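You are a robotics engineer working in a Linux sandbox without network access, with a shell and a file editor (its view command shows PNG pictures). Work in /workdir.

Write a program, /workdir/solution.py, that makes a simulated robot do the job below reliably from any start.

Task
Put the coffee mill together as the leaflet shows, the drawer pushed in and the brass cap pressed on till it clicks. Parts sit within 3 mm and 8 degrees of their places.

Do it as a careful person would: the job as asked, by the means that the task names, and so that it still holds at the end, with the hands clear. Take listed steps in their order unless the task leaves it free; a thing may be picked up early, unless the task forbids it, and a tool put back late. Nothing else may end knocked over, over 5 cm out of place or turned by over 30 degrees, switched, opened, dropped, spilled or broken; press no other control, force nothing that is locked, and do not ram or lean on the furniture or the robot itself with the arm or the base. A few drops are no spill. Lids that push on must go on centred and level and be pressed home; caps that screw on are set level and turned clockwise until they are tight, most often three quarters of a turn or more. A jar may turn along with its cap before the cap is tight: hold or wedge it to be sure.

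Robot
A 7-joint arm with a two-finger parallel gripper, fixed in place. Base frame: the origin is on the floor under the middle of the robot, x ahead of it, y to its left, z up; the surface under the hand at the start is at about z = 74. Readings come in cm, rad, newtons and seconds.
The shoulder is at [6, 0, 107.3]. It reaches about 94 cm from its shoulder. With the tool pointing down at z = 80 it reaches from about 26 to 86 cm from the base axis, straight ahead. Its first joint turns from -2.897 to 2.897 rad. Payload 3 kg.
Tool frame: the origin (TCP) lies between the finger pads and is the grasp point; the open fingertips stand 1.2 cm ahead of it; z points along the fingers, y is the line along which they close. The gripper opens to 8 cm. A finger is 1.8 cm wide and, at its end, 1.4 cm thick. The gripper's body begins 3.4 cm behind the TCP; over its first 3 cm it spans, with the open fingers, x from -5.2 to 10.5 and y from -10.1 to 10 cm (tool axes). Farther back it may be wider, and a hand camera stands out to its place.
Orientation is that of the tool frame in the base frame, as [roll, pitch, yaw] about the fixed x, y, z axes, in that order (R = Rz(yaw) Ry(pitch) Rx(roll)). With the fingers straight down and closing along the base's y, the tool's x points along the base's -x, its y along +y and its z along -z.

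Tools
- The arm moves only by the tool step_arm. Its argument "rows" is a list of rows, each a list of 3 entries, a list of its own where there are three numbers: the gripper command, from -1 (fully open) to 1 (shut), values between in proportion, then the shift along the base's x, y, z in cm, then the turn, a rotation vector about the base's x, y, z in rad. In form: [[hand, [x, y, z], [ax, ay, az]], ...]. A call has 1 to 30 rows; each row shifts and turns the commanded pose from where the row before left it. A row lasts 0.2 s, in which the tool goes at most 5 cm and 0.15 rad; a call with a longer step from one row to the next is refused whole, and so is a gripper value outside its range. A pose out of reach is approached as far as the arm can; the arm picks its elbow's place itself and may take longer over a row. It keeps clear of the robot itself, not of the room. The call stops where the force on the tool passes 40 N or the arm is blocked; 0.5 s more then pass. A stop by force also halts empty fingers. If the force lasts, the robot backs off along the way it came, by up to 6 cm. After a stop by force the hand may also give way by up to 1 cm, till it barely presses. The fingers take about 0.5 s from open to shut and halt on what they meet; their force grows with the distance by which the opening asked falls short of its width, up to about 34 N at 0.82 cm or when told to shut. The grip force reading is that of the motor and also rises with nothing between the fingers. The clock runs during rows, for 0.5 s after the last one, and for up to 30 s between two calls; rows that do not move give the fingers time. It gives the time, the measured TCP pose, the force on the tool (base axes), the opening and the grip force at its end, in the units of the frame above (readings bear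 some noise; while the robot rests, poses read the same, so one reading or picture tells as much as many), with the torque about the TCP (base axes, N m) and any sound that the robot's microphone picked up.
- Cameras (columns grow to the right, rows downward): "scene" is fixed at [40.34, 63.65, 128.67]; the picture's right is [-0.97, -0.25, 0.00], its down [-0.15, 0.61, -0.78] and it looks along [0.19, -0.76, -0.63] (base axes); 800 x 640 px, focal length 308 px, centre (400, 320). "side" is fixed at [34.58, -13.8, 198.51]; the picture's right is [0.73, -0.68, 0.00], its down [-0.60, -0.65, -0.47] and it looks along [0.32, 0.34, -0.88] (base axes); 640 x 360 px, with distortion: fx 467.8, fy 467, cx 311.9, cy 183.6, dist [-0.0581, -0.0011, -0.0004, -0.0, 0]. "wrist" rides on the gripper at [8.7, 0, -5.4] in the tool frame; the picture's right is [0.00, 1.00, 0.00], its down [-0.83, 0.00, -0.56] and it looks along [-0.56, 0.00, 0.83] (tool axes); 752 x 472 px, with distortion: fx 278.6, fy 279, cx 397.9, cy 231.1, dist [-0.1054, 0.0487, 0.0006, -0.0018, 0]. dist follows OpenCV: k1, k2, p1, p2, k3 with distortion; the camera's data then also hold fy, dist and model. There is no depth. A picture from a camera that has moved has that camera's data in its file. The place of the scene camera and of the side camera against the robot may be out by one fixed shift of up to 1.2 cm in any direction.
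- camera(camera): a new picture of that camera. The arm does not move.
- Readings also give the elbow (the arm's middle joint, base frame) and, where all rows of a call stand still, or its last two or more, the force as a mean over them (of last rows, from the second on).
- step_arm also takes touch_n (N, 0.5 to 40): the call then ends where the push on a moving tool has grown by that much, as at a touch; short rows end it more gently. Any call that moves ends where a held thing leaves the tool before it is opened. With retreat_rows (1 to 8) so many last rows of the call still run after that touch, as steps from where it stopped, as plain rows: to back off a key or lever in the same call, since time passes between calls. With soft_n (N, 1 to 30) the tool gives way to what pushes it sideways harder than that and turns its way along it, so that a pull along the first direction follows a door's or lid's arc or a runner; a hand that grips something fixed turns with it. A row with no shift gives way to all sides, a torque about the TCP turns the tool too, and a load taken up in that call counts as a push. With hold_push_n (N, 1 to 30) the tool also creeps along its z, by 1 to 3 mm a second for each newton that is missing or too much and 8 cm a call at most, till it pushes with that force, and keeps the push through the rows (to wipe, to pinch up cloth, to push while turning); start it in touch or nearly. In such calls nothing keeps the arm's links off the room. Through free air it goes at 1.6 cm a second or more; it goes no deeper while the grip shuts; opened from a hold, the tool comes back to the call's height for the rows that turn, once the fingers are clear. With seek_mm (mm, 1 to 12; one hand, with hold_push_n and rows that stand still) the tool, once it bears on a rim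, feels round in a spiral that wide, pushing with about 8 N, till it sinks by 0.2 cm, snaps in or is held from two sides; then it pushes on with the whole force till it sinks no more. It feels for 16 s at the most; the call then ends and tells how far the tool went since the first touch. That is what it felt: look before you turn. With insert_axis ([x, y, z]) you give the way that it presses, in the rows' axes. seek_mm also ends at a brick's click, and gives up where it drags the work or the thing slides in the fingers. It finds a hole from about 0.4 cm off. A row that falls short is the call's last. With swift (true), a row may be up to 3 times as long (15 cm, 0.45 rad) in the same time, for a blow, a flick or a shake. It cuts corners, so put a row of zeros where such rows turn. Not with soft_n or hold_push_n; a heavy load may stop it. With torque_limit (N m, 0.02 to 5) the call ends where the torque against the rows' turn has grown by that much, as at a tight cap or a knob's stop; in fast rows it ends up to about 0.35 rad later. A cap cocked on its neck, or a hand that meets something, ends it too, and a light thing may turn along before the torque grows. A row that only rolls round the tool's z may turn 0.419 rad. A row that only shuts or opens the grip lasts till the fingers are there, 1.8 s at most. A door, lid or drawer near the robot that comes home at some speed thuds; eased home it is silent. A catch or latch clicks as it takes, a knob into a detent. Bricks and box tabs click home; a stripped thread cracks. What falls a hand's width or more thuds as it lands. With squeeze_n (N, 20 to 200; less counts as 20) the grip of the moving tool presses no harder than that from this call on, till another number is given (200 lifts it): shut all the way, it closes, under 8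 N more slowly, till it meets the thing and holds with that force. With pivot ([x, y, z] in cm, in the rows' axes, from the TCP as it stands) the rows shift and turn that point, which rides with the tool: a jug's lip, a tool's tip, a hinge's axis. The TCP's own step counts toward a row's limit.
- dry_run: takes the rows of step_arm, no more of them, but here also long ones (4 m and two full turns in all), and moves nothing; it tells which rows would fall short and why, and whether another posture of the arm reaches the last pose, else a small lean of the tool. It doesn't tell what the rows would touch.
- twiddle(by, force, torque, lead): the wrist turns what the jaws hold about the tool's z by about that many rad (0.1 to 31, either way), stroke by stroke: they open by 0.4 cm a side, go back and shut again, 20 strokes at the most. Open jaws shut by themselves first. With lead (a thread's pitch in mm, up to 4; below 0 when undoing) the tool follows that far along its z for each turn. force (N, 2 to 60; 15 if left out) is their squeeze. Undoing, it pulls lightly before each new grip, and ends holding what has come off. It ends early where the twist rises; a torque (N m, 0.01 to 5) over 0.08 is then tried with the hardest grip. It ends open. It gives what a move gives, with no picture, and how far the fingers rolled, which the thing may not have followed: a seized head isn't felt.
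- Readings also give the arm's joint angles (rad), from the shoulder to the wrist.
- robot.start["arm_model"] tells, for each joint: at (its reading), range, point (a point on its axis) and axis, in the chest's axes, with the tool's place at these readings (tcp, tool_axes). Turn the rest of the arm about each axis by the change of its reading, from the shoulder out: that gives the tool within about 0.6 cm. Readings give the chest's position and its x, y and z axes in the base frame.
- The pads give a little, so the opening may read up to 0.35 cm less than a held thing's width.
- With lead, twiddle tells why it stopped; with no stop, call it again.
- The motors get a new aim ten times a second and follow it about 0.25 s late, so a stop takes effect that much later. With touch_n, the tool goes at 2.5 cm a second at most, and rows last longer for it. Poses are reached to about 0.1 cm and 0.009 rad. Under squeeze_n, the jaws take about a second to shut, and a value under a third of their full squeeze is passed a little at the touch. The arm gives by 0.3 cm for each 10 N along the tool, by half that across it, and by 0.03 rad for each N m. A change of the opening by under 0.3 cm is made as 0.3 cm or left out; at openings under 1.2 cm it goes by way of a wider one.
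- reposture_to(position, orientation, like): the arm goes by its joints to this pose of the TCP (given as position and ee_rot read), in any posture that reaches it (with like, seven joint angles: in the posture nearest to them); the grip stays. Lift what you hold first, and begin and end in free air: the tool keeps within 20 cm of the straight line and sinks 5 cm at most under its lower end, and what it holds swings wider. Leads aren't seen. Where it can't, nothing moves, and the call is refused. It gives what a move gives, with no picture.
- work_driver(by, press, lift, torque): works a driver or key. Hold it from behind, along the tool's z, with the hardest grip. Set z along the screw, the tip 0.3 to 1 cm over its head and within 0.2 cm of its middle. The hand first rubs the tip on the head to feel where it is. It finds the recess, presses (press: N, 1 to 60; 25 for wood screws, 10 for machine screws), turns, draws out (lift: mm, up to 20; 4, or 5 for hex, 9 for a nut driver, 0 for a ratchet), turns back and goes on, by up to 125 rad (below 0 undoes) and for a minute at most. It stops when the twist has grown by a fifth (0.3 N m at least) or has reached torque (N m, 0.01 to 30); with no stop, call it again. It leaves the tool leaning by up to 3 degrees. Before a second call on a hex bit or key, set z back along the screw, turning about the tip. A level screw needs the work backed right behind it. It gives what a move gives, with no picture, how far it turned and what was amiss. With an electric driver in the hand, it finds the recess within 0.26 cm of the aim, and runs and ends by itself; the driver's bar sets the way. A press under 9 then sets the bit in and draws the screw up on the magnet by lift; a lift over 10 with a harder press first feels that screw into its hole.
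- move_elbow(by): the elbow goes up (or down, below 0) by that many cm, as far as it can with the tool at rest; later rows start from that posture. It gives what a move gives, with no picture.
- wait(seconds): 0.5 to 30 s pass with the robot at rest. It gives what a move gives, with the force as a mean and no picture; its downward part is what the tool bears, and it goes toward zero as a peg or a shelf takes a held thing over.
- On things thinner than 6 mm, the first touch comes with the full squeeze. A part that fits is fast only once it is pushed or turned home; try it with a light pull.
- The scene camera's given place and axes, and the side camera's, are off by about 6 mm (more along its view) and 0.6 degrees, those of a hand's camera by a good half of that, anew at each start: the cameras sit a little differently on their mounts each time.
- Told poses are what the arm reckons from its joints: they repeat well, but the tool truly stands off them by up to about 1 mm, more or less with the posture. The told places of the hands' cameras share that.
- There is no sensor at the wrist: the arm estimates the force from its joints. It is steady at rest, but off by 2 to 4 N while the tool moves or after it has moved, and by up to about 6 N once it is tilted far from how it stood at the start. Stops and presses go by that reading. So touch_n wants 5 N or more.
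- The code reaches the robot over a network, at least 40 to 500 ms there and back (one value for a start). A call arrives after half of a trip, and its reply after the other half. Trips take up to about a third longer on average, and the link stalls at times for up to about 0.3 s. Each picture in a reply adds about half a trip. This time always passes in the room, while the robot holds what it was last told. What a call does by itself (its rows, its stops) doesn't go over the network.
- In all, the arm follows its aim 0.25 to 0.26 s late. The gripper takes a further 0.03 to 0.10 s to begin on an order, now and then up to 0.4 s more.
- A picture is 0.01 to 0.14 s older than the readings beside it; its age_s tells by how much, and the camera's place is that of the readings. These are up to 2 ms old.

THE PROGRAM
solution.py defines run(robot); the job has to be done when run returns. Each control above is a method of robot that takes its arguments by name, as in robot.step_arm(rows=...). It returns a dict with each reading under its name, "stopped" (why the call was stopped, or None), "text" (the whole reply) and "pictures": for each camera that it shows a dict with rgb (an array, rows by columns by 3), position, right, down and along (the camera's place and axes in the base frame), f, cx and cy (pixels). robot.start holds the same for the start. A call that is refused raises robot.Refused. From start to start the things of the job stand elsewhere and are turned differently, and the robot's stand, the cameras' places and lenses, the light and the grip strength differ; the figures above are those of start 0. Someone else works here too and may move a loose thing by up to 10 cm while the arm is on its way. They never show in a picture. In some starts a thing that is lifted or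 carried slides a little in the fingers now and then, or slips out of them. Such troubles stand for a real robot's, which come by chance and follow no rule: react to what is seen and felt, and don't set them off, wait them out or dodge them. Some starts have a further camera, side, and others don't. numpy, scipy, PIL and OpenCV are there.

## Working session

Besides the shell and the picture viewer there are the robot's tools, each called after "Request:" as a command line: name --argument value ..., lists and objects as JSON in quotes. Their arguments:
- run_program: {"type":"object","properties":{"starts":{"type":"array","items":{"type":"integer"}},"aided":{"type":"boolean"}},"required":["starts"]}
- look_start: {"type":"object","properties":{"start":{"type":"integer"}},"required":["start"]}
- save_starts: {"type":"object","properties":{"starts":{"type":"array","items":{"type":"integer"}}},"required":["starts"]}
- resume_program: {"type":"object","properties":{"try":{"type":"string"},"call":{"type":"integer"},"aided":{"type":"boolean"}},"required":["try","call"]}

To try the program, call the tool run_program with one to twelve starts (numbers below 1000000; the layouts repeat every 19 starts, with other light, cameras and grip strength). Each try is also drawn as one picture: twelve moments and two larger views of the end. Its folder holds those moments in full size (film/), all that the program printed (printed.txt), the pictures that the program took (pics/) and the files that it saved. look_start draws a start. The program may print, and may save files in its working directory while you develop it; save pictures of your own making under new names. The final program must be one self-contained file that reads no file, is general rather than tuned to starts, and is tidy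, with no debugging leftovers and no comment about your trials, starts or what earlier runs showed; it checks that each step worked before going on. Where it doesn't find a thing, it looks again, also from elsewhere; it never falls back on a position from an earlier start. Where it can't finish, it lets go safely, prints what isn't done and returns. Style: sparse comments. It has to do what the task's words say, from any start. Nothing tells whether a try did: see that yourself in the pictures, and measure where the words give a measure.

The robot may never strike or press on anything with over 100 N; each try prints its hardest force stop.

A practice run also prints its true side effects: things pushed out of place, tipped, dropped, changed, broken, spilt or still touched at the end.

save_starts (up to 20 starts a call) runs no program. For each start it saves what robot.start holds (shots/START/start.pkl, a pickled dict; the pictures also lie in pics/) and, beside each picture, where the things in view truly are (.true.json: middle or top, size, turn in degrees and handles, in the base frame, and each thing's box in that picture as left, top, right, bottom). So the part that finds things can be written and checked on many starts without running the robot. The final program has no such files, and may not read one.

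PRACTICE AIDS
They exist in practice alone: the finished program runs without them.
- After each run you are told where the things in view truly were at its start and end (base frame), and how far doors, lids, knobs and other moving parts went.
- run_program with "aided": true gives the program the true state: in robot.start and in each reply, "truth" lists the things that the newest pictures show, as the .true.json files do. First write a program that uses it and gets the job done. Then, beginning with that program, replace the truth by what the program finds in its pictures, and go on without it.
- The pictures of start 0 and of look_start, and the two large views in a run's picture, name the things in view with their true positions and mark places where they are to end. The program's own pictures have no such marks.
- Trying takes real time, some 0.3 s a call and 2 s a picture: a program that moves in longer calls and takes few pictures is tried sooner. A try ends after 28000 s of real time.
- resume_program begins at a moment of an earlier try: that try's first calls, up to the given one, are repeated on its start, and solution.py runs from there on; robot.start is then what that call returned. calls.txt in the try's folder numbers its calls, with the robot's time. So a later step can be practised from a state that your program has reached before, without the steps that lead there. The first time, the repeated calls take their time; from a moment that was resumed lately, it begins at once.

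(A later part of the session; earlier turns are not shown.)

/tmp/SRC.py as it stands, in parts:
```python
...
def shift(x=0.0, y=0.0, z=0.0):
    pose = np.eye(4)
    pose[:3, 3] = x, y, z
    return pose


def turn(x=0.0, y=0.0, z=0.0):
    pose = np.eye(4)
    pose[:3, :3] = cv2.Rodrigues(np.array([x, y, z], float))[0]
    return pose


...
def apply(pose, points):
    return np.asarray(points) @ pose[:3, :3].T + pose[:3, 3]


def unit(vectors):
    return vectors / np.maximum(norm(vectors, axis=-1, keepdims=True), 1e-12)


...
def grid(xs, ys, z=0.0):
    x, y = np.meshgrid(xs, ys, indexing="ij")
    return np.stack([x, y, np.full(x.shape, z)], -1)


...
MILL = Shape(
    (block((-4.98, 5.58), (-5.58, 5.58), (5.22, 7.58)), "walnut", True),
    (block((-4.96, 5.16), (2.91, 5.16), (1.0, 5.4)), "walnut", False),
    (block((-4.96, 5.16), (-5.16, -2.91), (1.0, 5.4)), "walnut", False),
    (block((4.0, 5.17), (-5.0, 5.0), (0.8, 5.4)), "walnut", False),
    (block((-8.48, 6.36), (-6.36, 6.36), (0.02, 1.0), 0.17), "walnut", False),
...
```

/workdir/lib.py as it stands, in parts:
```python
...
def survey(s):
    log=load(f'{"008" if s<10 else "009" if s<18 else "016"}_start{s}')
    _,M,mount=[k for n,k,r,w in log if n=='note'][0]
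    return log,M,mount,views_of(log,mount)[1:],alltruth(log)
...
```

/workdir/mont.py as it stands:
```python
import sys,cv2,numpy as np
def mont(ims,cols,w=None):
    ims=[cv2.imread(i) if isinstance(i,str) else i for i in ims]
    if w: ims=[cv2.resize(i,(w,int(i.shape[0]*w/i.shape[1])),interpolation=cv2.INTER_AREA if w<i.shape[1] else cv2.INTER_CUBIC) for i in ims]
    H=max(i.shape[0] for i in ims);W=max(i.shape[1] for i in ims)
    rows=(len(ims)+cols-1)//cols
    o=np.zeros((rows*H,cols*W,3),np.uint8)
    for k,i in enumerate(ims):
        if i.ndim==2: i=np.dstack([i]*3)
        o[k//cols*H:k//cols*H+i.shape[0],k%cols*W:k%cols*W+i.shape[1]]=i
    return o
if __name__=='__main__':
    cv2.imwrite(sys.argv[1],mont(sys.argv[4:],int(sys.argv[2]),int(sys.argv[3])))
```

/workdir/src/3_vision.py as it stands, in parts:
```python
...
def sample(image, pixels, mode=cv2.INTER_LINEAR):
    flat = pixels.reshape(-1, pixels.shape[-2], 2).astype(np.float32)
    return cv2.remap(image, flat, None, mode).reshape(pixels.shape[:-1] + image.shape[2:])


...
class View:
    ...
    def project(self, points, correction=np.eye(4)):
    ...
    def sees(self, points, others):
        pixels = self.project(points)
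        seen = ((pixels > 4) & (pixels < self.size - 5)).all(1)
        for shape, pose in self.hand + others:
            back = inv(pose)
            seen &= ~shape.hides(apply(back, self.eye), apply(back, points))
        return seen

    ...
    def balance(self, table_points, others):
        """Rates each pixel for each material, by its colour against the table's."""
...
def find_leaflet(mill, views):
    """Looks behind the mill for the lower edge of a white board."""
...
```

```bash
cd /workdir && cat src/5_scout.py src/6_job.py
```

```text
# Finding things

SEARCH_ORDER = cover, drawer, hopper, ring, crank, collar, cap, shaft
SURE, DOUBTFUL = 0.3, 0.1


def upright_poses(part):
    return [turn(z=yaw) @ shift(*-part.shape.middle * [1, 1, 0]) for yaw in ([0] if part.round else YAWS)]


def recognise_mill(view):
    guesses = [shift(*place) @ turn(z=yaw) for _, place in mill_candidates(view)[:1] for yaw in np.arange(0, 6.28, 0.1)]
    guesses.sort(key=lambda pose: -agreement(MILL, pose, [view], within=2.5))
    fitted = [fit(MILL, pose, [view], (1, 1, 0.3, 0, 0, 0.1), reach=0.6)[0] for pose in guesses[:6]]
    return max(((agreement(MILL, pose, [view]), pose) for pose in fitted), key=lambda found: found[0], default=(0, None))


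class Scout:
    """Takes the pictures that make the bench's map and keep it true."""

    def __init__(self, arm):
        self.arm, self.mount = arm, np.eye(4)
        self.to_tool = inv(camera_pose(arm.robot.start["pictures"]["wrist"])) @ arm.pose
        mill, views = self.calibrate(*self.find_mill())
        self.area = apply(mill, grid(np.arange(-40, 30, 0.5), np.arange(-54, 54, 0.5)))
        self.bare = apply(mill, grid(np.arange(-28, 15, 1.5), np.arange(-44, 44, 1.5)).reshape(-1, 3))
        for side in (24, -24):
            arm.travel(arm.within_reach(mill @ shift(-12, side, 26) @ pointing(0)))
            views.append(self.picture())
        for view in views:
            view.balance(self.bare, [(MILL, mill)])
        self.bench = Bench(arm, mill, find_leaflet(mill, views))
        self.top = table_top(self.area, views, self.bench.things())
        doubts = {part: guess for part in SEARCH_ORDER for guess in [self.search(part, views)]
                  if part not in self.bench.poses}
        for part, guess in doubts.items():
            self.find(part, guess)

    def picture(self):
        picture = self.arm.robot.camera(camera="wrist")["pictures"]["wrist"]
        return View(picture, self.mount, camera_pose(picture) @ self.to_tool, self.arm.opening)

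    def look(self):
        view = self.picture()
        view.balance(self.bare, self.bench.things())
        return view

    def find_mill(self):
        arm = self.arm
        hints = [arm.bearing(place) for _, place in mill_candidates(View(arm.robot.start["pictures"]["scene"]))]
        for bearing in hints[:1] + [0, 0.9, -0.9, 1.8, -1.8]:
            arm.face(bearing)
            for _, place in mill_candidates(self.picture())[:2]:
                arm.travel(arm.within_reach(shift(*place + 30 * UP) @ pointing(arm.bearing(place))))
                view = self.picture()
                score, mill = recognise_mill(view)
                if score > 0.55:
                    return shift(z=TABLE - mill[2, 3]) @ mill, view
        raise Failed("the mill's body was not found")

    def calibrate(self, mill, first):
        """Views from all round give both the mill's pose and the camera's mounting."""
        views, over = [first], shift(*mill[:3, 3]) @ turn(z=self.arm.bearing(mill[:3, 3]))
        for yaw, ahead, height in ((-1.4, 4, 26), (-1.4, -2, 16), (0, -2, 15), (1.5, -2, 16), (1.5, 4, 26), (2.95, 0, 22)):
            self.arm.travel(over @ turn(z=yaw) @ shift(ahead, 0, height) @ pointing(0))
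            views.append(self.picture())
        spread = (1, 1, 0.03, 0, 0, 0.1, 0.4, 0.4, 0.4, 0.01, 0.01, 0.01)
        mill, self.mount = fit(MILL, mill, views, spread, reach=0.7)
        for view in views:
            view.pose = view.told @ self.mount
        return mill, views

    def search(self, part, views):
        """Enters the part in the map if the views show it; gives its likeliest place."""
        score, pose = search(part.shape, upright_poses(part), self.area, self.top, views, self.bench.things())
        if score > SURE:
            self.bench.poses[part] = pose
        return (pose if score > DOUBTFUL else self.bench.mill)[:3, 3]

    def find(self, part, near):
        """Looks for a part round a place, then all over the table, then where it most likely is."""
        bench = self.bench
        bench.poses.pop(part, None)
        sweep = [(apply(bench.mill, [x, y, 0]), 26, 0) for x, y in ((-18, 22), (0, 24), (-10, 0), (0, -24), (-18, -22))]
        for stage in range(3):
            views = []
            for stand in sweep if stage == 1 else [(near, 20, yaw) for yaw in (-0.9, 0.3, 1.5)]:
                bench.go(bench.viewpoint(*stand))
                views.append(self.look())
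            near = self.search(part, views)
            if part in bench.poses:
                return
        raise Failed(f"the {part} was not found")

    def locate(self, part, views, rise=0.0):
        """Refines a loose part's pose; gives how well the last view bears it out."""
        bench, others = self.bench, self.bench.things(part)
        spread = (0.4, 0.4, rise, 0, 0, 0 if part.round and upright(bench.poses[part]) else 0.1)
        pose = fit(part.shape, bench.poses[part], views, spread, others, 0.35)[0]
        return rating(part.shape, pose, views[-1:], others), pose

    def check_loose(self, view):
        """Finds again what should show in the view but has gone; True if all was in place."""
        bench = self.bench
        gone = {part: bench.poses[part][:3, 3] for part in bench.loose()
                if norm(bench.poses[part][:3, 3] - view.eye) < 38
                and view.sees(bench.points(part)[::5], bench.things(part)).mean() > 0.8
                and self.locate(part, [view])[0] < DOUBTFUL}
        for part, place in gone.items():
            self.find(part, place)
        return not gone

    def locate_mill(self, views, others):
        """The told poses shift a little with the posture, so the mill is measured anew in each."""
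        bench = self.bench
        mill = fit(MILL, bench.mill, views, (0.1, 0.1, 0.05, 0, 0, 0.002), bench.things()[2:] + others, 0.2)[0]
        for part in bench.fitted:
            bench.poses[part] = mill @ inv(bench.mill) @ bench.poses[part]
        bench.mill = mill


# The job

TOUCH = 6.0
NUDGES = [(0, 0)] + [(radius * np.cos(angle), radius * np.sin(angle))
                     for radius, count in ((0.09, 4), (0.18, 8)) for angle in np.arange(count) * 2 * np.pi / count]


class Job:
    def __init__(self, arm):
        self.arm = arm
        self.scout = Scout(arm)
        self.bench = self.scout.bench
        self.held = np.eye(4)    # the held part's pose in the tool's frame

    def assemble(self):
        for part in PARTS:
            for _ in range(10):
                self.handle(*self.bench.next_move(part))
                if part in self.bench.fitted:
                    print(f"The {part} is in place.")
                    break
            else:
                raise Failed(f"the {part} did not go in")

    def handle(self, part, tool, target, fits):
        try:
            if not self.pick(part, tool):
                return
            if not fits:
                self.put_down(part, target)
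            elif part is drawer:
                self.fit_drawer()
            else:
                self.stack(part, inv(self.bench.mill) @ target)
        except Dropped:
            print(f"The {part} slipped out of the fingers.")
            self.arm.open(8)
            self.scout.find(part, self.arm.pose[:3, 3])

    def pick(self, part, tool):
        arm, bench, scout = self.arm, self.bench, self.scout
        grasp = inv(bench.poses[part]) @ tool
        bench.go(shift(z=8) @ tool)
        arm.open(jaw_opening(part))
        views = [scout.look()]
        if not scout.check_loose(views[0]):
            return False
        bench.poses[part] = scout.locate(part, views)[1]
        arm.move(shift(z=3) @ bench.poses[part] @ grasp, step=1.5, rest=2)
        views.append(scout.look())
        score, pose = scout.locate(part, views, 0.1)
        if score < DOUBTFUL:
            scout.find(part, pose[:3, 3])
            return False
        if arm.move(pose @ grasp, step=0.4, touch_n=8):
            arm.settle(pose @ grasp)
            arm.shut()
        if arm.grip < 1 or abs(arm.opening - part.width) > 0.45:
            arm.open(jaw_opening(part))
            scout.find(part, pose[:3, 3])
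            return False
        self.held = inv(arm.pose) @ pose
        self.held[1, 3] -= (self.held @ grasp)[1, 3]
        del bench.poses[part]
        self.held = self.in_hand(part, scout.picture(), self.held, (0.1, 0, 0, 0, 0, 0.05), 0.2)
        arm.holding = True
        return True

    def in_hand(self, part, view, held, spread, reach):
        frame = shift(*view.tool[:3, 3]) @ turn(z=heading(view.tool[:, 1]) - QUARTER)
        spread = np.array(spread) * [1, 1, 1, 1, 1, not part.round]
        return inv(view.tool) @ fit(part.shape, view.tool @ held, [view], spread, self.bench.things(), reach, frame)[0]

    def follow(self, part, view):
        """Notices if the part has slid in the fingers."""
        def score(held):
            return agreement(part.shape, view.tool @ held, [view], self.bench.things())

        starts = [self.held] + [shift(z=z) @ turn(y=y) @ self.held for z in (0, 0.4) for y in (-0.15, 0.15)]
        best = max((self.in_hand(part, view, start, (0.3, 0.01, 0.3, 0.002, 0.1, 0.1), 0.5) for start in starts), key=score)
        if score(best) > score(self.held) + 0.5:
            self.held = best

    def carry(self, part, pose):
        self.bench.go(pose @ inv(self.held), apply(self.held, part.shape.points))

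    def aim(self, part):
        self.arm.rest()
        view = self.scout.picture()
        self.follow(part, view)
        self.scout.locate_mill([view], [(part.shape, view.tool @ self.held)])

    def release(self, part):
        self.bench.poses[part] = self.arm.pose @ self.held
        self.arm.open(part.width + 1.2)

    def put_down(self, part, target):
        self.carry(part, shift(z=1.5) @ target)
        self.follow(part, self.scout.picture())
        self.arm.move(shift(z=0.6) @ target @ inv(self.held), step=0.5)
        self.arm.move(shift(z=-0.3) @ target @ inv(self.held), step=0.12, touch_n=TOUCH)
        self.release(part)
        self.bench.poses[part] = target

    def insert(self, goal, way, run, slack):
        """Slides the tool along way to the goal, trying to the sides where the part catches.

        Gives the distance left, which is over slack if nothing helped.
        """
        arm = self.arm
        across = np.array([np.cross(goal[:3, 1], way), goal[:3, 1]])
        for nudge in NUDGES:
            aim = shift(*nudge @ across) @ goal
            arm.settle(shift(*-run * way) @ aim)
            arm.move(shift(*0.25 * way) @ aim, step=0.12, touch_n=TOUCH)
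            left = (goal - arm.pose)[:3, 3] @ way
            if left < slack:
                break
            run = left + 0.25
        return left

    def fit_drawer(self):
        arm, bench = self.arm, self.bench
        self.carry(drawer, bench.mill @ shift(-11.2, 0, 1.0) @ drawer.seat)
        self.aim(drawer)
        inward = bench.mill[:3, 0]
        goal = bench.mill @ shift(-DRAWER_RUN, 0, 0.2) @ drawer.seat @ inv(self.held)
        if self.insert(goal, inward, 9.3 - DRAWER_RUN, 0.6) > 0.6:
            arm.move(shift(*-2 * inward) @ arm.pose, step=0.5)
            return self.put_back(drawer)
        arm.move(shift(z=-0.2) @ arm.pose, step=0.1, touch_n=TOUCH)
        self.release(drawer)
        arm.move(shift(*5 * UP - inward) @ arm.pose, step=1.0)
        self.push_drawer()
        self.check_seat(drawer)

    def push_drawer(self):
        arm, bench = self.arm, self.bench
        home = bench.mill @ shift(-8.55, 0, 3.2) @ pointing(0, -0.25)
        inward = bench.mill[:3, 0]
        arm.open(0.4)
        bench.go(shift(*-(DRAWER_RUN + 1.5) * inward) @ home)
        for force in (10, 20, 30):
            arm.move(shift(*0.6 * inward) @ home, step=0.25, touch_n=force)
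            if (home - arm.pose)[:3, 3] @ inward < 0.2:
                break
        arm.move(shift(*-inward) @ arm.pose, step=0.5)

    def stack(self, part, seat):
        """Lowers the part onto the mill; seat is its pose there, in the mill's frame."""
        arm, bench = self.arm, self.bench
        self.carry(part, shift(z=part.entry + 1.2) @ bench.mill @ seat)
        self.aim(part)
        goal = bench.mill @ seat @ inv(self.held)
        slack = 1.2 if part is crank else 0.3
        left = self.insert(goal, -UP, part.entry + 0.3, slack)
        if part is crank and left < slack:
            left = self.engage_crank(seat)
        if left > 0.3:
            return self.put_back(part)
        self.release(part)
        if part is cap:
            self.press_cap()
        self.check_seat(part)

    def engage_crank(self, seat):
        arm = self.arm
        goal = self.bench.mill @ seat @ inv(self.held)
        hub = shift(*(arm.pose @ self.held)[:3, 3])
        for angle in (0.6, -0.6, 0.2, 0):
            turned = hub @ turn(z=angle - rotvec(arm.pose @ inv(goal))[2]) @ inv(hub) @ arm.pose
            arm.move(turned, spin=0.04, hold_push_n=4)
            print("turned", angle, (arm.pose - goal)[:3, 3].round(2), arm.force)
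        return (arm.pose - goal)[2, 3]

    def press_cap(self):
        arm, bench = self.arm, self.bench
        top = apply(bench.poses[cap], [0, 0, 1.81 + FINGERTIP])
        press = shift(*top) @ pointing(arm.split(arm.pose)[-1])
        arm.move(shift(z=3) @ arm.pose, step=1.0)
        arm.open(0)
        arm.move(shift(z=0.6) @ press, step=0.5)
        arm.settle(shift(z=0.4) @ press)
        for force in (14, 22, 32):
            if any("snap" in sound for sound in arm.heard):
                break
            arm.move(shift(z=-2) @ press, step=0.1, touch_n=force)
        print(arm.heard)

    def put_back(self, part):
        raise Failed("put back")

    def check_seat(self, part):
        arm, bench = self.arm, self.bench
        views = []
        for rise in (3, 6):
            arm.move(shift(z=rise) @ arm.pose, step=1.2, rest=2)
            views.append(self.scout.look())
        self.scout.locate_mill(views, [])
        seat, others = bench.mill @ part.seat, bench.things(part)
        spread = (0.2, 0.2, 0.3, 0.02, 0.02, 0 if part.round else 0.1)
        bench.poses[part] = pose = fit(part.shape, seat, views, spread, others, 0.3)[0]
        error = inv(seat) @ pose
        print(part, error[:3, 3].round(2), rotvec(error).round(3), agreement(part.shape, pose, views, others).round(2))
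        bench.fitted.append(part)


def run(robot):
    arm = Arm(robot)
    Job(arm).assemble()
```

```bash
cd /workdir && cat dev.py lib.py mk.sh summ.py; ls; ls runs 2>/dev/null | tail -20
```

```text
# ---- development wrapper ----
import pickle as _pickle, time as _time, sys as _sys, traceback as _tb
class _Rec:
    def __init__(s, robot):
        s._r = robot; s.Refused = robot.Refused; s.start = robot.start; s.log = [('start', {}, s._pack(robot.start), '')]
    def _pack(s, r):
        r = dict(r); r['pictures'] = {k: dict(p, rgb=cv2.imencode('.png', p['rgb'])[1]) for k, p in r.get('pictures', {}).items()}
        return r
    def __getattr__(s, name):
        def call(**kw):
            r = getattr(s._r, name)(**kw)
            f = _sys._getframe(1); where = []
            while f and f.f_code.co_name != 'run':
                where.append(f.f_code.co_name); f = f.f_back
            s.log.append((name, kw, s._pack(r), '<'.join(where)))
            return r
        return call
_run = run
def note(*a):
    _rec.log.append(('note', a, {}, ''))
def _fmt(x):
    if isinstance(x, Part): return x.name
    if isinstance(x, View): return 'V'
    if isinstance(x, Shape): return 'S'
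    if isinstance(x, np.ndarray) and x.shape == (4, 4):
        return '[%.2f %.2f %.2f|%.1f %.1f %.1f]' % (*x[:3, 3], *Rotation.from_matrix(x[:3, :3]).as_euler('xyz', True))
    if isinstance(x, (tuple, list, np.ndarray)): return '(' + ' '.join(_fmt(y) for y in x) + ')'
    if isinstance(x, (float, np.floating)): return '%.2f' % x
    return str(x)
_lines = []
def _out(t): _lines.append(t)
_print = print
def print(*a): _out('>> ' + ' '.join(map(str, a)))
def _ncalls(): return sum(e[0] != 'note' for e in _rec.log) - 1
def _trace(cls, *names):
    for name in names:
        if not hasattr(cls, name): continue
        def make(name, f):
            def g(self, *a, **k):
                n0 = _ncalls()
                try:
                    r = f(self, *a, **k)
                except Exception as e:
                    _out(f'#{n0}-{_ncalls()} {name}{_fmt(a)} RAISED {e!r}'); raise
                b = getattr(self, 'bench', None); sc = getattr(self, 'scout', self)
                extra = ' held ' + _fmt(self.held) if name in ('pick', 'follow') else ' mill ' + _fmt(b.mill) if name == 'locate_mill' else ''
                _out(f'#{n0}-{_ncalls()} {name}{_fmt(a)} -> {_fmt(r)}{extra}')
                if b is not None and hasattr(b, 'poses'):
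                    note(name, str(a[0]) if a and isinstance(a[0], Part) else '', dict(mill=b.mill, leaflet=b.leaflet, mount=sc.mount, held=getattr(self, 'held', None), poses={p.name: T for p, T in b.poses.items()}, fitted=[p.name for p in b.fitted]))
                return r
            return g
        setattr(cls, name, make(name, getattr(cls, name)))
_trace(Scout, 'find_mill', 'search', 'find', 'locate', 'locate_mill')
_trace(Bench, 'next_move')
_trace(Job, 'pick', 'follow', 'insert', 'put_down', 'engage_crank', 'press_cap', 'check_seat', 'put_back', 'push_drawer')
def run(robot):
    global _rec
    _rec = _Rec(robot); t = _time.process_time()
    try:
        _run(_rec)
    except Exception:
        print(_tb.format_exc())
    finally:
        print('cpu %.0f' % (_time.process_time() - t))
        open('trace.txt', 'w').write('\n'.join(_lines) + '\n')
        _print(' | '.join(l[3:][-90:].replace(' is in place.', '').replace('The ', '') for l in _lines if l.startswith('>> '))[-400:])
        _pickle.dump(_rec.log, open('log.pkl', 'wb'))
import glob,pickle,sys,os
_src=''.join(open(f).read() for f in sorted(glob.glob('/workdir/src/*.py')))
exec(compile(_src,'SRC','exec'))
open('/tmp/SRC.py','w').write(_src)
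from mont import mont
np.set_printoptions(precision=3,suppress=True,linewidth=170)
def load(run):
    log=pickle.load(open(f'/workdir/runs/{run}/log.pkl','rb'))
    for n,k,r,w in log:
        for p in r.get('pictures',{}).values(): p['rgb']=cv2.imdecode(p['rgb'],1)
    return log
def views_of(log,mount=np.eye(4)):
    out=[];last=None
    for n,k,r,w in log:
        if 'position' in r: last=r
        if 'wrist' in r.get('pictures',{}):
            T=shift(*last['position']);T[:3,:3]=Rotation.from_euler('xyz',last['ee_rot']).as_matrix()
            C=camera_pose(r['pictures']['wrist'])
            if not out: tt=inv(C)@T
            v=View(r['pictures']['wrist'],mount,C@tt,last['opening']);v.truth=r.get('truth');v.opening=last['opening'];v.where=w;out.append(v)
    return out
SH={'mill drawer':DRAWER,'ring burr':RING,'burr shaft':SHAFT,'brass hopper':HOPPER,'copper cover':COVER,'black collar':COLLAR,'crank':CRANK,'brass cap':CAP}
def truepose(t):
    c=t['centre'];z=t['foot_top_z'][0];y=np.radians(t['yaw'])
    if t['name']=='mill drawer': return shift(c[0],c[1],z)@turn(z=y+QUARTER)@shift(-3.2)
    if t['name']=='crank': return shift(c[0],c[1],z)@turn(z=y)@shift(-3.42)
    return shift(c[0],c[1],z)@turn(z=y)
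def alltruth(log):
    d={}
    for n,k,r,w in log:
        for t in r.get('truth',[]) or []:
            if t['name'] in SH: d.setdefault(t['name'],t)
    return d
def draw(v,items,S=1,img=None,col=(0,255,0)):
    if img is None: img=cv2.resize(np.clip(v.image,0,255).astype(np.uint8)[...,::-1],None,fx=S,fy=S,interpolation=cv2.INTER_CUBIC)
    for sh,T in items:
        p,_=v.outline(sh,T,[],spacing=2.5/S)
        if len(p):
            for q in v.project(apply(T,p)): cv2.circle(img,(int((q[0]+.5)*S),int((q[1]+.5)*S)),0 if S==1 else 1,col,-1)
    return img
def survey(s):
    log=load(f'{"008" if s<10 else "009" if s<18 else "016"}_start{s}')
    _,M,mount=[k for n,k,r,w in log if n=='note'][0]
    return log,M,mount,views_of(log,mount)[1:],alltruth(log)
import json
def shot(s):
    d={}
    for f in glob.glob(f'/workdir/shots/{s}/**/*.true.json',recursive=True):
        j=json.load(open(f))
        for t in (j if isinstance(j,list) else j.get('things',j)): d[t['name']]=t
    return pickle.load(open(f'/workdir/shots/{s}/start.pkl','rb')),d

PN={p.name:p for p in PARTS}
def events(run,recal=False):
    """(name, part, state, views so far, call number)"""
    log=load(run);st=[k for n,k,r,w in log if n=='note'];mount=st[0][2]['mount']
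    if recal:
        Mx,c=fit(MILL,st[0][2]['mill'],views_of(log,mount)[2:11],(1,1,.02,0,0,.1,.4,.4,.4,.01,.01,.01),reach=.2);mount=mount@c;print(run,c[:3,3],rotvec(c),Mx[:3,3],np.degrees(heading(Mx[:,0])).round(2))
    V=views_of(log,mount);out=[];nv=0;i=-1
    for n,k,r,w in log:
        if n=='note': out.append((k[0],k[1],k[2],V[:nv],i))
        else:
            i+=1
            if 'wrist' in r.get('pictures',{}): V[nv].n=i;nv+=1
    return out
def crop(v,items,S=4,pad=14,around=None,cols=((0,255,0),(0,0,255),(255,0,255))):
    sh,T=around or items[0];px=v.project(apply(T,sh.points));a=np.maximum(px.min(0)-pad,0).astype(int)*S;b=np.minimum(px.max(0)+pad,v.size).astype(int)*S
    img=cv2.resize((255*(np.clip(v.image,0,255)/255)**.7).astype(np.uint8)[...,::-1],None,fx=S,fy=S,interpolation=cv2.INTER_CUBIC)
    for it,c in zip(items,cols):
        p,_=v.outline(*it,[],spacing=2.5)
        for q in v.project(apply(it[1],p)): cv2.circle(img,(int((q[0]+.5)*S),int((q[1]+.5)*S)),1,c,-1)
    return img[a[1]:b[1],a[0]:b[0]]
def row(ims,h):
    return np.hstack([cv2.resize(i,(max(1,int(i.shape[1]*h/i.shape[0])),h),interpolation=cv2.INTER_AREA) for i in ims])
cd /workdir; cat src/*.py "$@" dev.py > solution.py; python -c "import solution"
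import sys,re,glob
for pat in sys.argv[1:]:
  for d in sorted(glob.glob(f'/workdir/runs/{pat}*'),key=lambda d:int(d.split('start')[-1])):
    out=[];part=''
    for l in open(d+'/trace.txt'):
        m=re.match(r'#(\d+)-(\d+) (\w+)\((.*)',l)
        if m:
            a,b,n,rest=int(m[1]),int(m[2]),m[3],m[4]
            if n=='next_move' and 'RAISED' not in l:
                part=rest.split('-> (')[1].split(' [')[0].replace('burr ','').replace(' burr','');out.append('| '+(part if 'True)' in l[-8:] else '('+part+')'))
            if 'RAISED' in l: out.append(f'{n}!{l.split("RAISED ")[1].strip()}@{b}')
            elif n=='insert': out.append(f'i{b-a}:{rest.split("-> ")[1]}')
            elif n=='find': out.append(f'FIND({rest.split(" (")[0][:10]})@{a}')
            elif n=='pick' and '-> False' in l: out.append(f'MISS@{b}')
            elif n=='engage_crank': out.append(f'e{b-a}:{rest.split("-> ")[1]}')
            elif n=='check_seat' and '-> False' in l: out.append(f'NOTSEATED@{b}')
            elif n=='follow' and '-> True' in l: out.append(f'SLID@{b}')
    print(d.split('/')[-1],' '.join(out))
base.py
calls.py
dev.py
exp1.py
exp2.py
exp3.py
lib.py
m1.py
m2.py
m3.py
m4.py
meas.py
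mill.pkl
mk.sh
mont.py
pics
proto.py
proto2.py
protolib.py
refine.py
refmill.py
runs
shots
solution.py
src
start0
summ.py
t1.py
t2.py
t3.py
t4.py
tdet.py
tfol.py
v
009_start14
009_start15
009_start16
009_start17
009_start18
012_start18
013_start18
014_start18
015_start18
016_start18
017_start12
017_start5
017_start6
017_start9
018_start12
018_start13
018_start16
018_start5
018_start6
018_start9
```

```bash
cd /workdir && python summ.py 018; grep -h '^>>' runs/018_start13/trace.txt runs/018_start12/trace.txt | cut -c1-200; ls runs/018_start13 runs/018_start13/film; ls v | head -50
```

```text
018_start5 | (ring) | drawer FIND(drawer)@44 MISS@51 | drawer i5:-0.36 | ring i2:0.04 | shaft i4:0.05 | hopper i4:0.02 | cover i5:0.05 | collar i5:0.08 | crank i4:1.19 e4:0.10 | cap i4:0.16
018_start6 | drawer i11:-0.27 | ring i3:0.07 | shaft i4:0.08 | hopper i4:-0.02 | cover i5:0.06 | collar i5:0.10 | crank i4:1.08 e5:0.09 | cap i4:0.18
018_start9 FIND(cap)@22 | drawer i3:-0.11 | ring FIND(ring burr)@73 | ring i2:0.08 | shaft i4:0.08 | hopper i4:-0.05 | cover i5:0.15 | collar i5:-0.02 | crank i52:1.23 put_back!Failed('put back')@267
018_start12 | (shaft) | (crank) | drawer i5:-0.23 | ring i4:0.06 | shaft FIND(burr shaft)@122 MISS@130 | shaft i4:0.12 | hopper i2:-0.29 | cover i5:0.09 | collar i5:0.04 | crank i4:0.06 e5:0.02 | cap i20:0.06
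018_start13 | (cover) | drawer i5:-0.27 | ring i8:0.07 | shaft i4:0.01 | hopper i3:0.00 | cover i5:0.09 | collar i4:0.09 | crank i4:1.15 e5:0.13 | cap i35:0.11
018_start16 | (collar) FIND(collar)@28 MISS@35 | (cap) | drawer i4:-0.04 | ring i4:0.03 | shaft i4:-0.02 | hopper i4:-0.05 | cover i5:0.04 | collar i5:0.01 | crank i4:1.04 e5:0.01 | cap i8:0.16
>> drawer [-0.15 -0.07  0.05] [ 0.001  0.013 -0.001] 0.78
>> The drawer is in place.
>> ring burr [-0.06  0.03  0.04] [ 0.001 -0.002  0.   ] 0.89
>> The ring burr is in place.
>> burr shaft [-0.07  0.01  0.23] [ 0.004 -0.003  0.   ] 0.74
>> The burr shaft is in place.
>> hopper [-0.01 -0.03 -0.52] [-0.002 -0.013  0.   ] 0.66
>> The hopper is in place.
>> cover [-0.03 -0.02  0.14] [-0.003  0.007 -0.   ] 0.78
>> The cover is in place.
>> collar [0.02 0.02 0.06] [ 0.003 -0.005  0.   ] 0.84
>> The collar is in place.
>> turned 0.6 [ 0.03 -0.11  0.81] [-1.  -1.5 -0.1]
>> turned -0.6 [ 0.14 -0.12  0.52] [-2.7  0.5  3. ]
>> turned 0.2 [ 0.01 -0.23  0.13] [-1.7 -0.2  4.4]
>> turned 0 [ 0.04 -0.24  0.13] [-1.2  0.4  3.3]
>> crank [ 0.19  0.1  -0.21] [ 0.025  0.023 -0.012] 0.71
>> The crank is in place.
>> ['snap']
>> cap [ 0.09 -0.23  0.  ] [-0.002  0.    -0.   ] 0.84
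>> The cap is in place.
>> cpu 47
>> drawer [-0.18 -0.05  0.09] [-0.001  0.008 -0.002] 0.79
>> The drawer is in place.
>> ring burr [-0.02 -0.02  0.06] [0.001 0.001 0.   ] 0.9
>> The ring burr is in place.
>> burr shaft [-0.01  0.05  0.18] [ 0.003 -0.002 -0.   ] 0.76
>> The burr shaft is in place.
>> hopper [-0.03  0.08  0.01] [ 0.011 -0.009  0.   ] 0.97
>> The hopper is in place.
>> cover [-0.05  0.04  0.07] [ 0.003  0.003 -0.   ] 0.81
>> The cover is in place.
>> collar [0.02 0.02 0.01] [-0.    -0.004 -0.   ] 0.83
>> The collar is in place.
>> turned 0.6 [-0.02 -0.08  0.06] [-0.1  0.   5. ]
>> turned -0.6 [-0.   -0.05  0.02] [ 0.3 -0.3  4.5]
>> turned 0.2 [-0.02 -0.08  0.02] [-0.3 -0.5  3.6]
>> turned 0 [-0.01 -0.15  0.02] [-0.2  0.   6. ]
>> crank [ 0.12 -0.06  0.11] [0.008 0.05  0.002] 0.9
>> The crank is in place.
>> ['snap']
>> cap [-0.04 -0.12  0.04] [-0.003  0.004 -0.   ] 0.92
>> The cap is in place.
>> cpu 52
runs/018_start13:
calls.txt
film
film.png
log.pkl
pics
printed.txt
solution.py
trace.txt

runs/018_start13/film:
00_0s.png
01_28s.png
02_69s.png
03_94s.png
04_125s.png
05_164s.png
06_196s.png
07_251s.png
08_310s.png
09_389s.png
10_459s.png
11_547s.png
a.png
b.png
c.png
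lay0.pkl
lay1.pkl
lay10.pkl
lay11.pkl
lay12.pkl
lay13.pkl
lay14.pkl
lay15.pkl
lay16.pkl
lay17.pkl
lay18.pkl
lay2.pkl
lay3.pkl
lay4.pkl
lay5.pkl
lay6.pkl
lay7.pkl
lay8.pkl
lay9.pkl
```

View /workdir/start0/pics/000_scene.png

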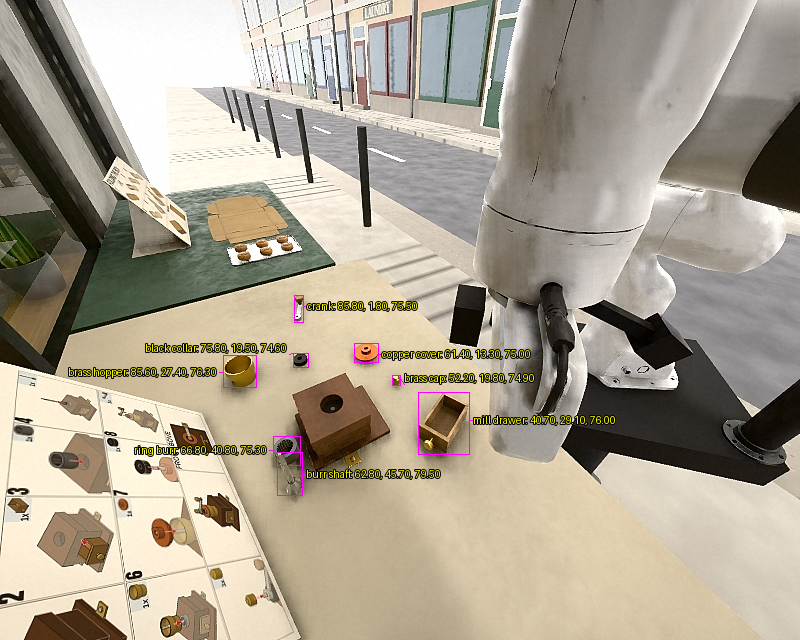

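```bash
cd /workdir && cat > tleaf.py <<'E'
from lib import *
ims=[]
for s in range(19):
    log,M,mount,V,tr=survey(s)
    bare=apply(M, grid(np.arange(-28, 15, 1.5), np.arange(-44, 44, 1.5)).reshape(-1, 3))
    for v in V: v.balance(bare,[(MILL,M)])
    L=find_leaflet(M,V)
    P=L@shift(z=1.35)@turn(y=-np.pi/3)
    g=apply(P,grid(np.arange(29.7,0,-.05),np.arange(21,-21,-.05)))
    best=max(V,key=lambda v:v.sees(g[::20,::20].reshape(-1,3),[]).mean()**3*abs(unit(v.eye-g[300,420])@P[:3,2])/norm(v.eye-g[300,420]))
    im=sample(best.image,best.project(g),cv2.INTER_CUBIC).clip(0,255).astype(np.uint8)[...,::-1]
    cv2.imwrite(f'v/leaf{s}.png',im)
    ims.append(cv2.resize(im,(420,297),interpolation=cv2.INTER_AREA))
ims.append(ims[0]*0)
cv2.imwrite('v/a.png',np.vstack([np.hstack(ims[i:i+4]) for i in range(0,20,4)]))
E
python tleaf.py
```

```text
(no output)
```

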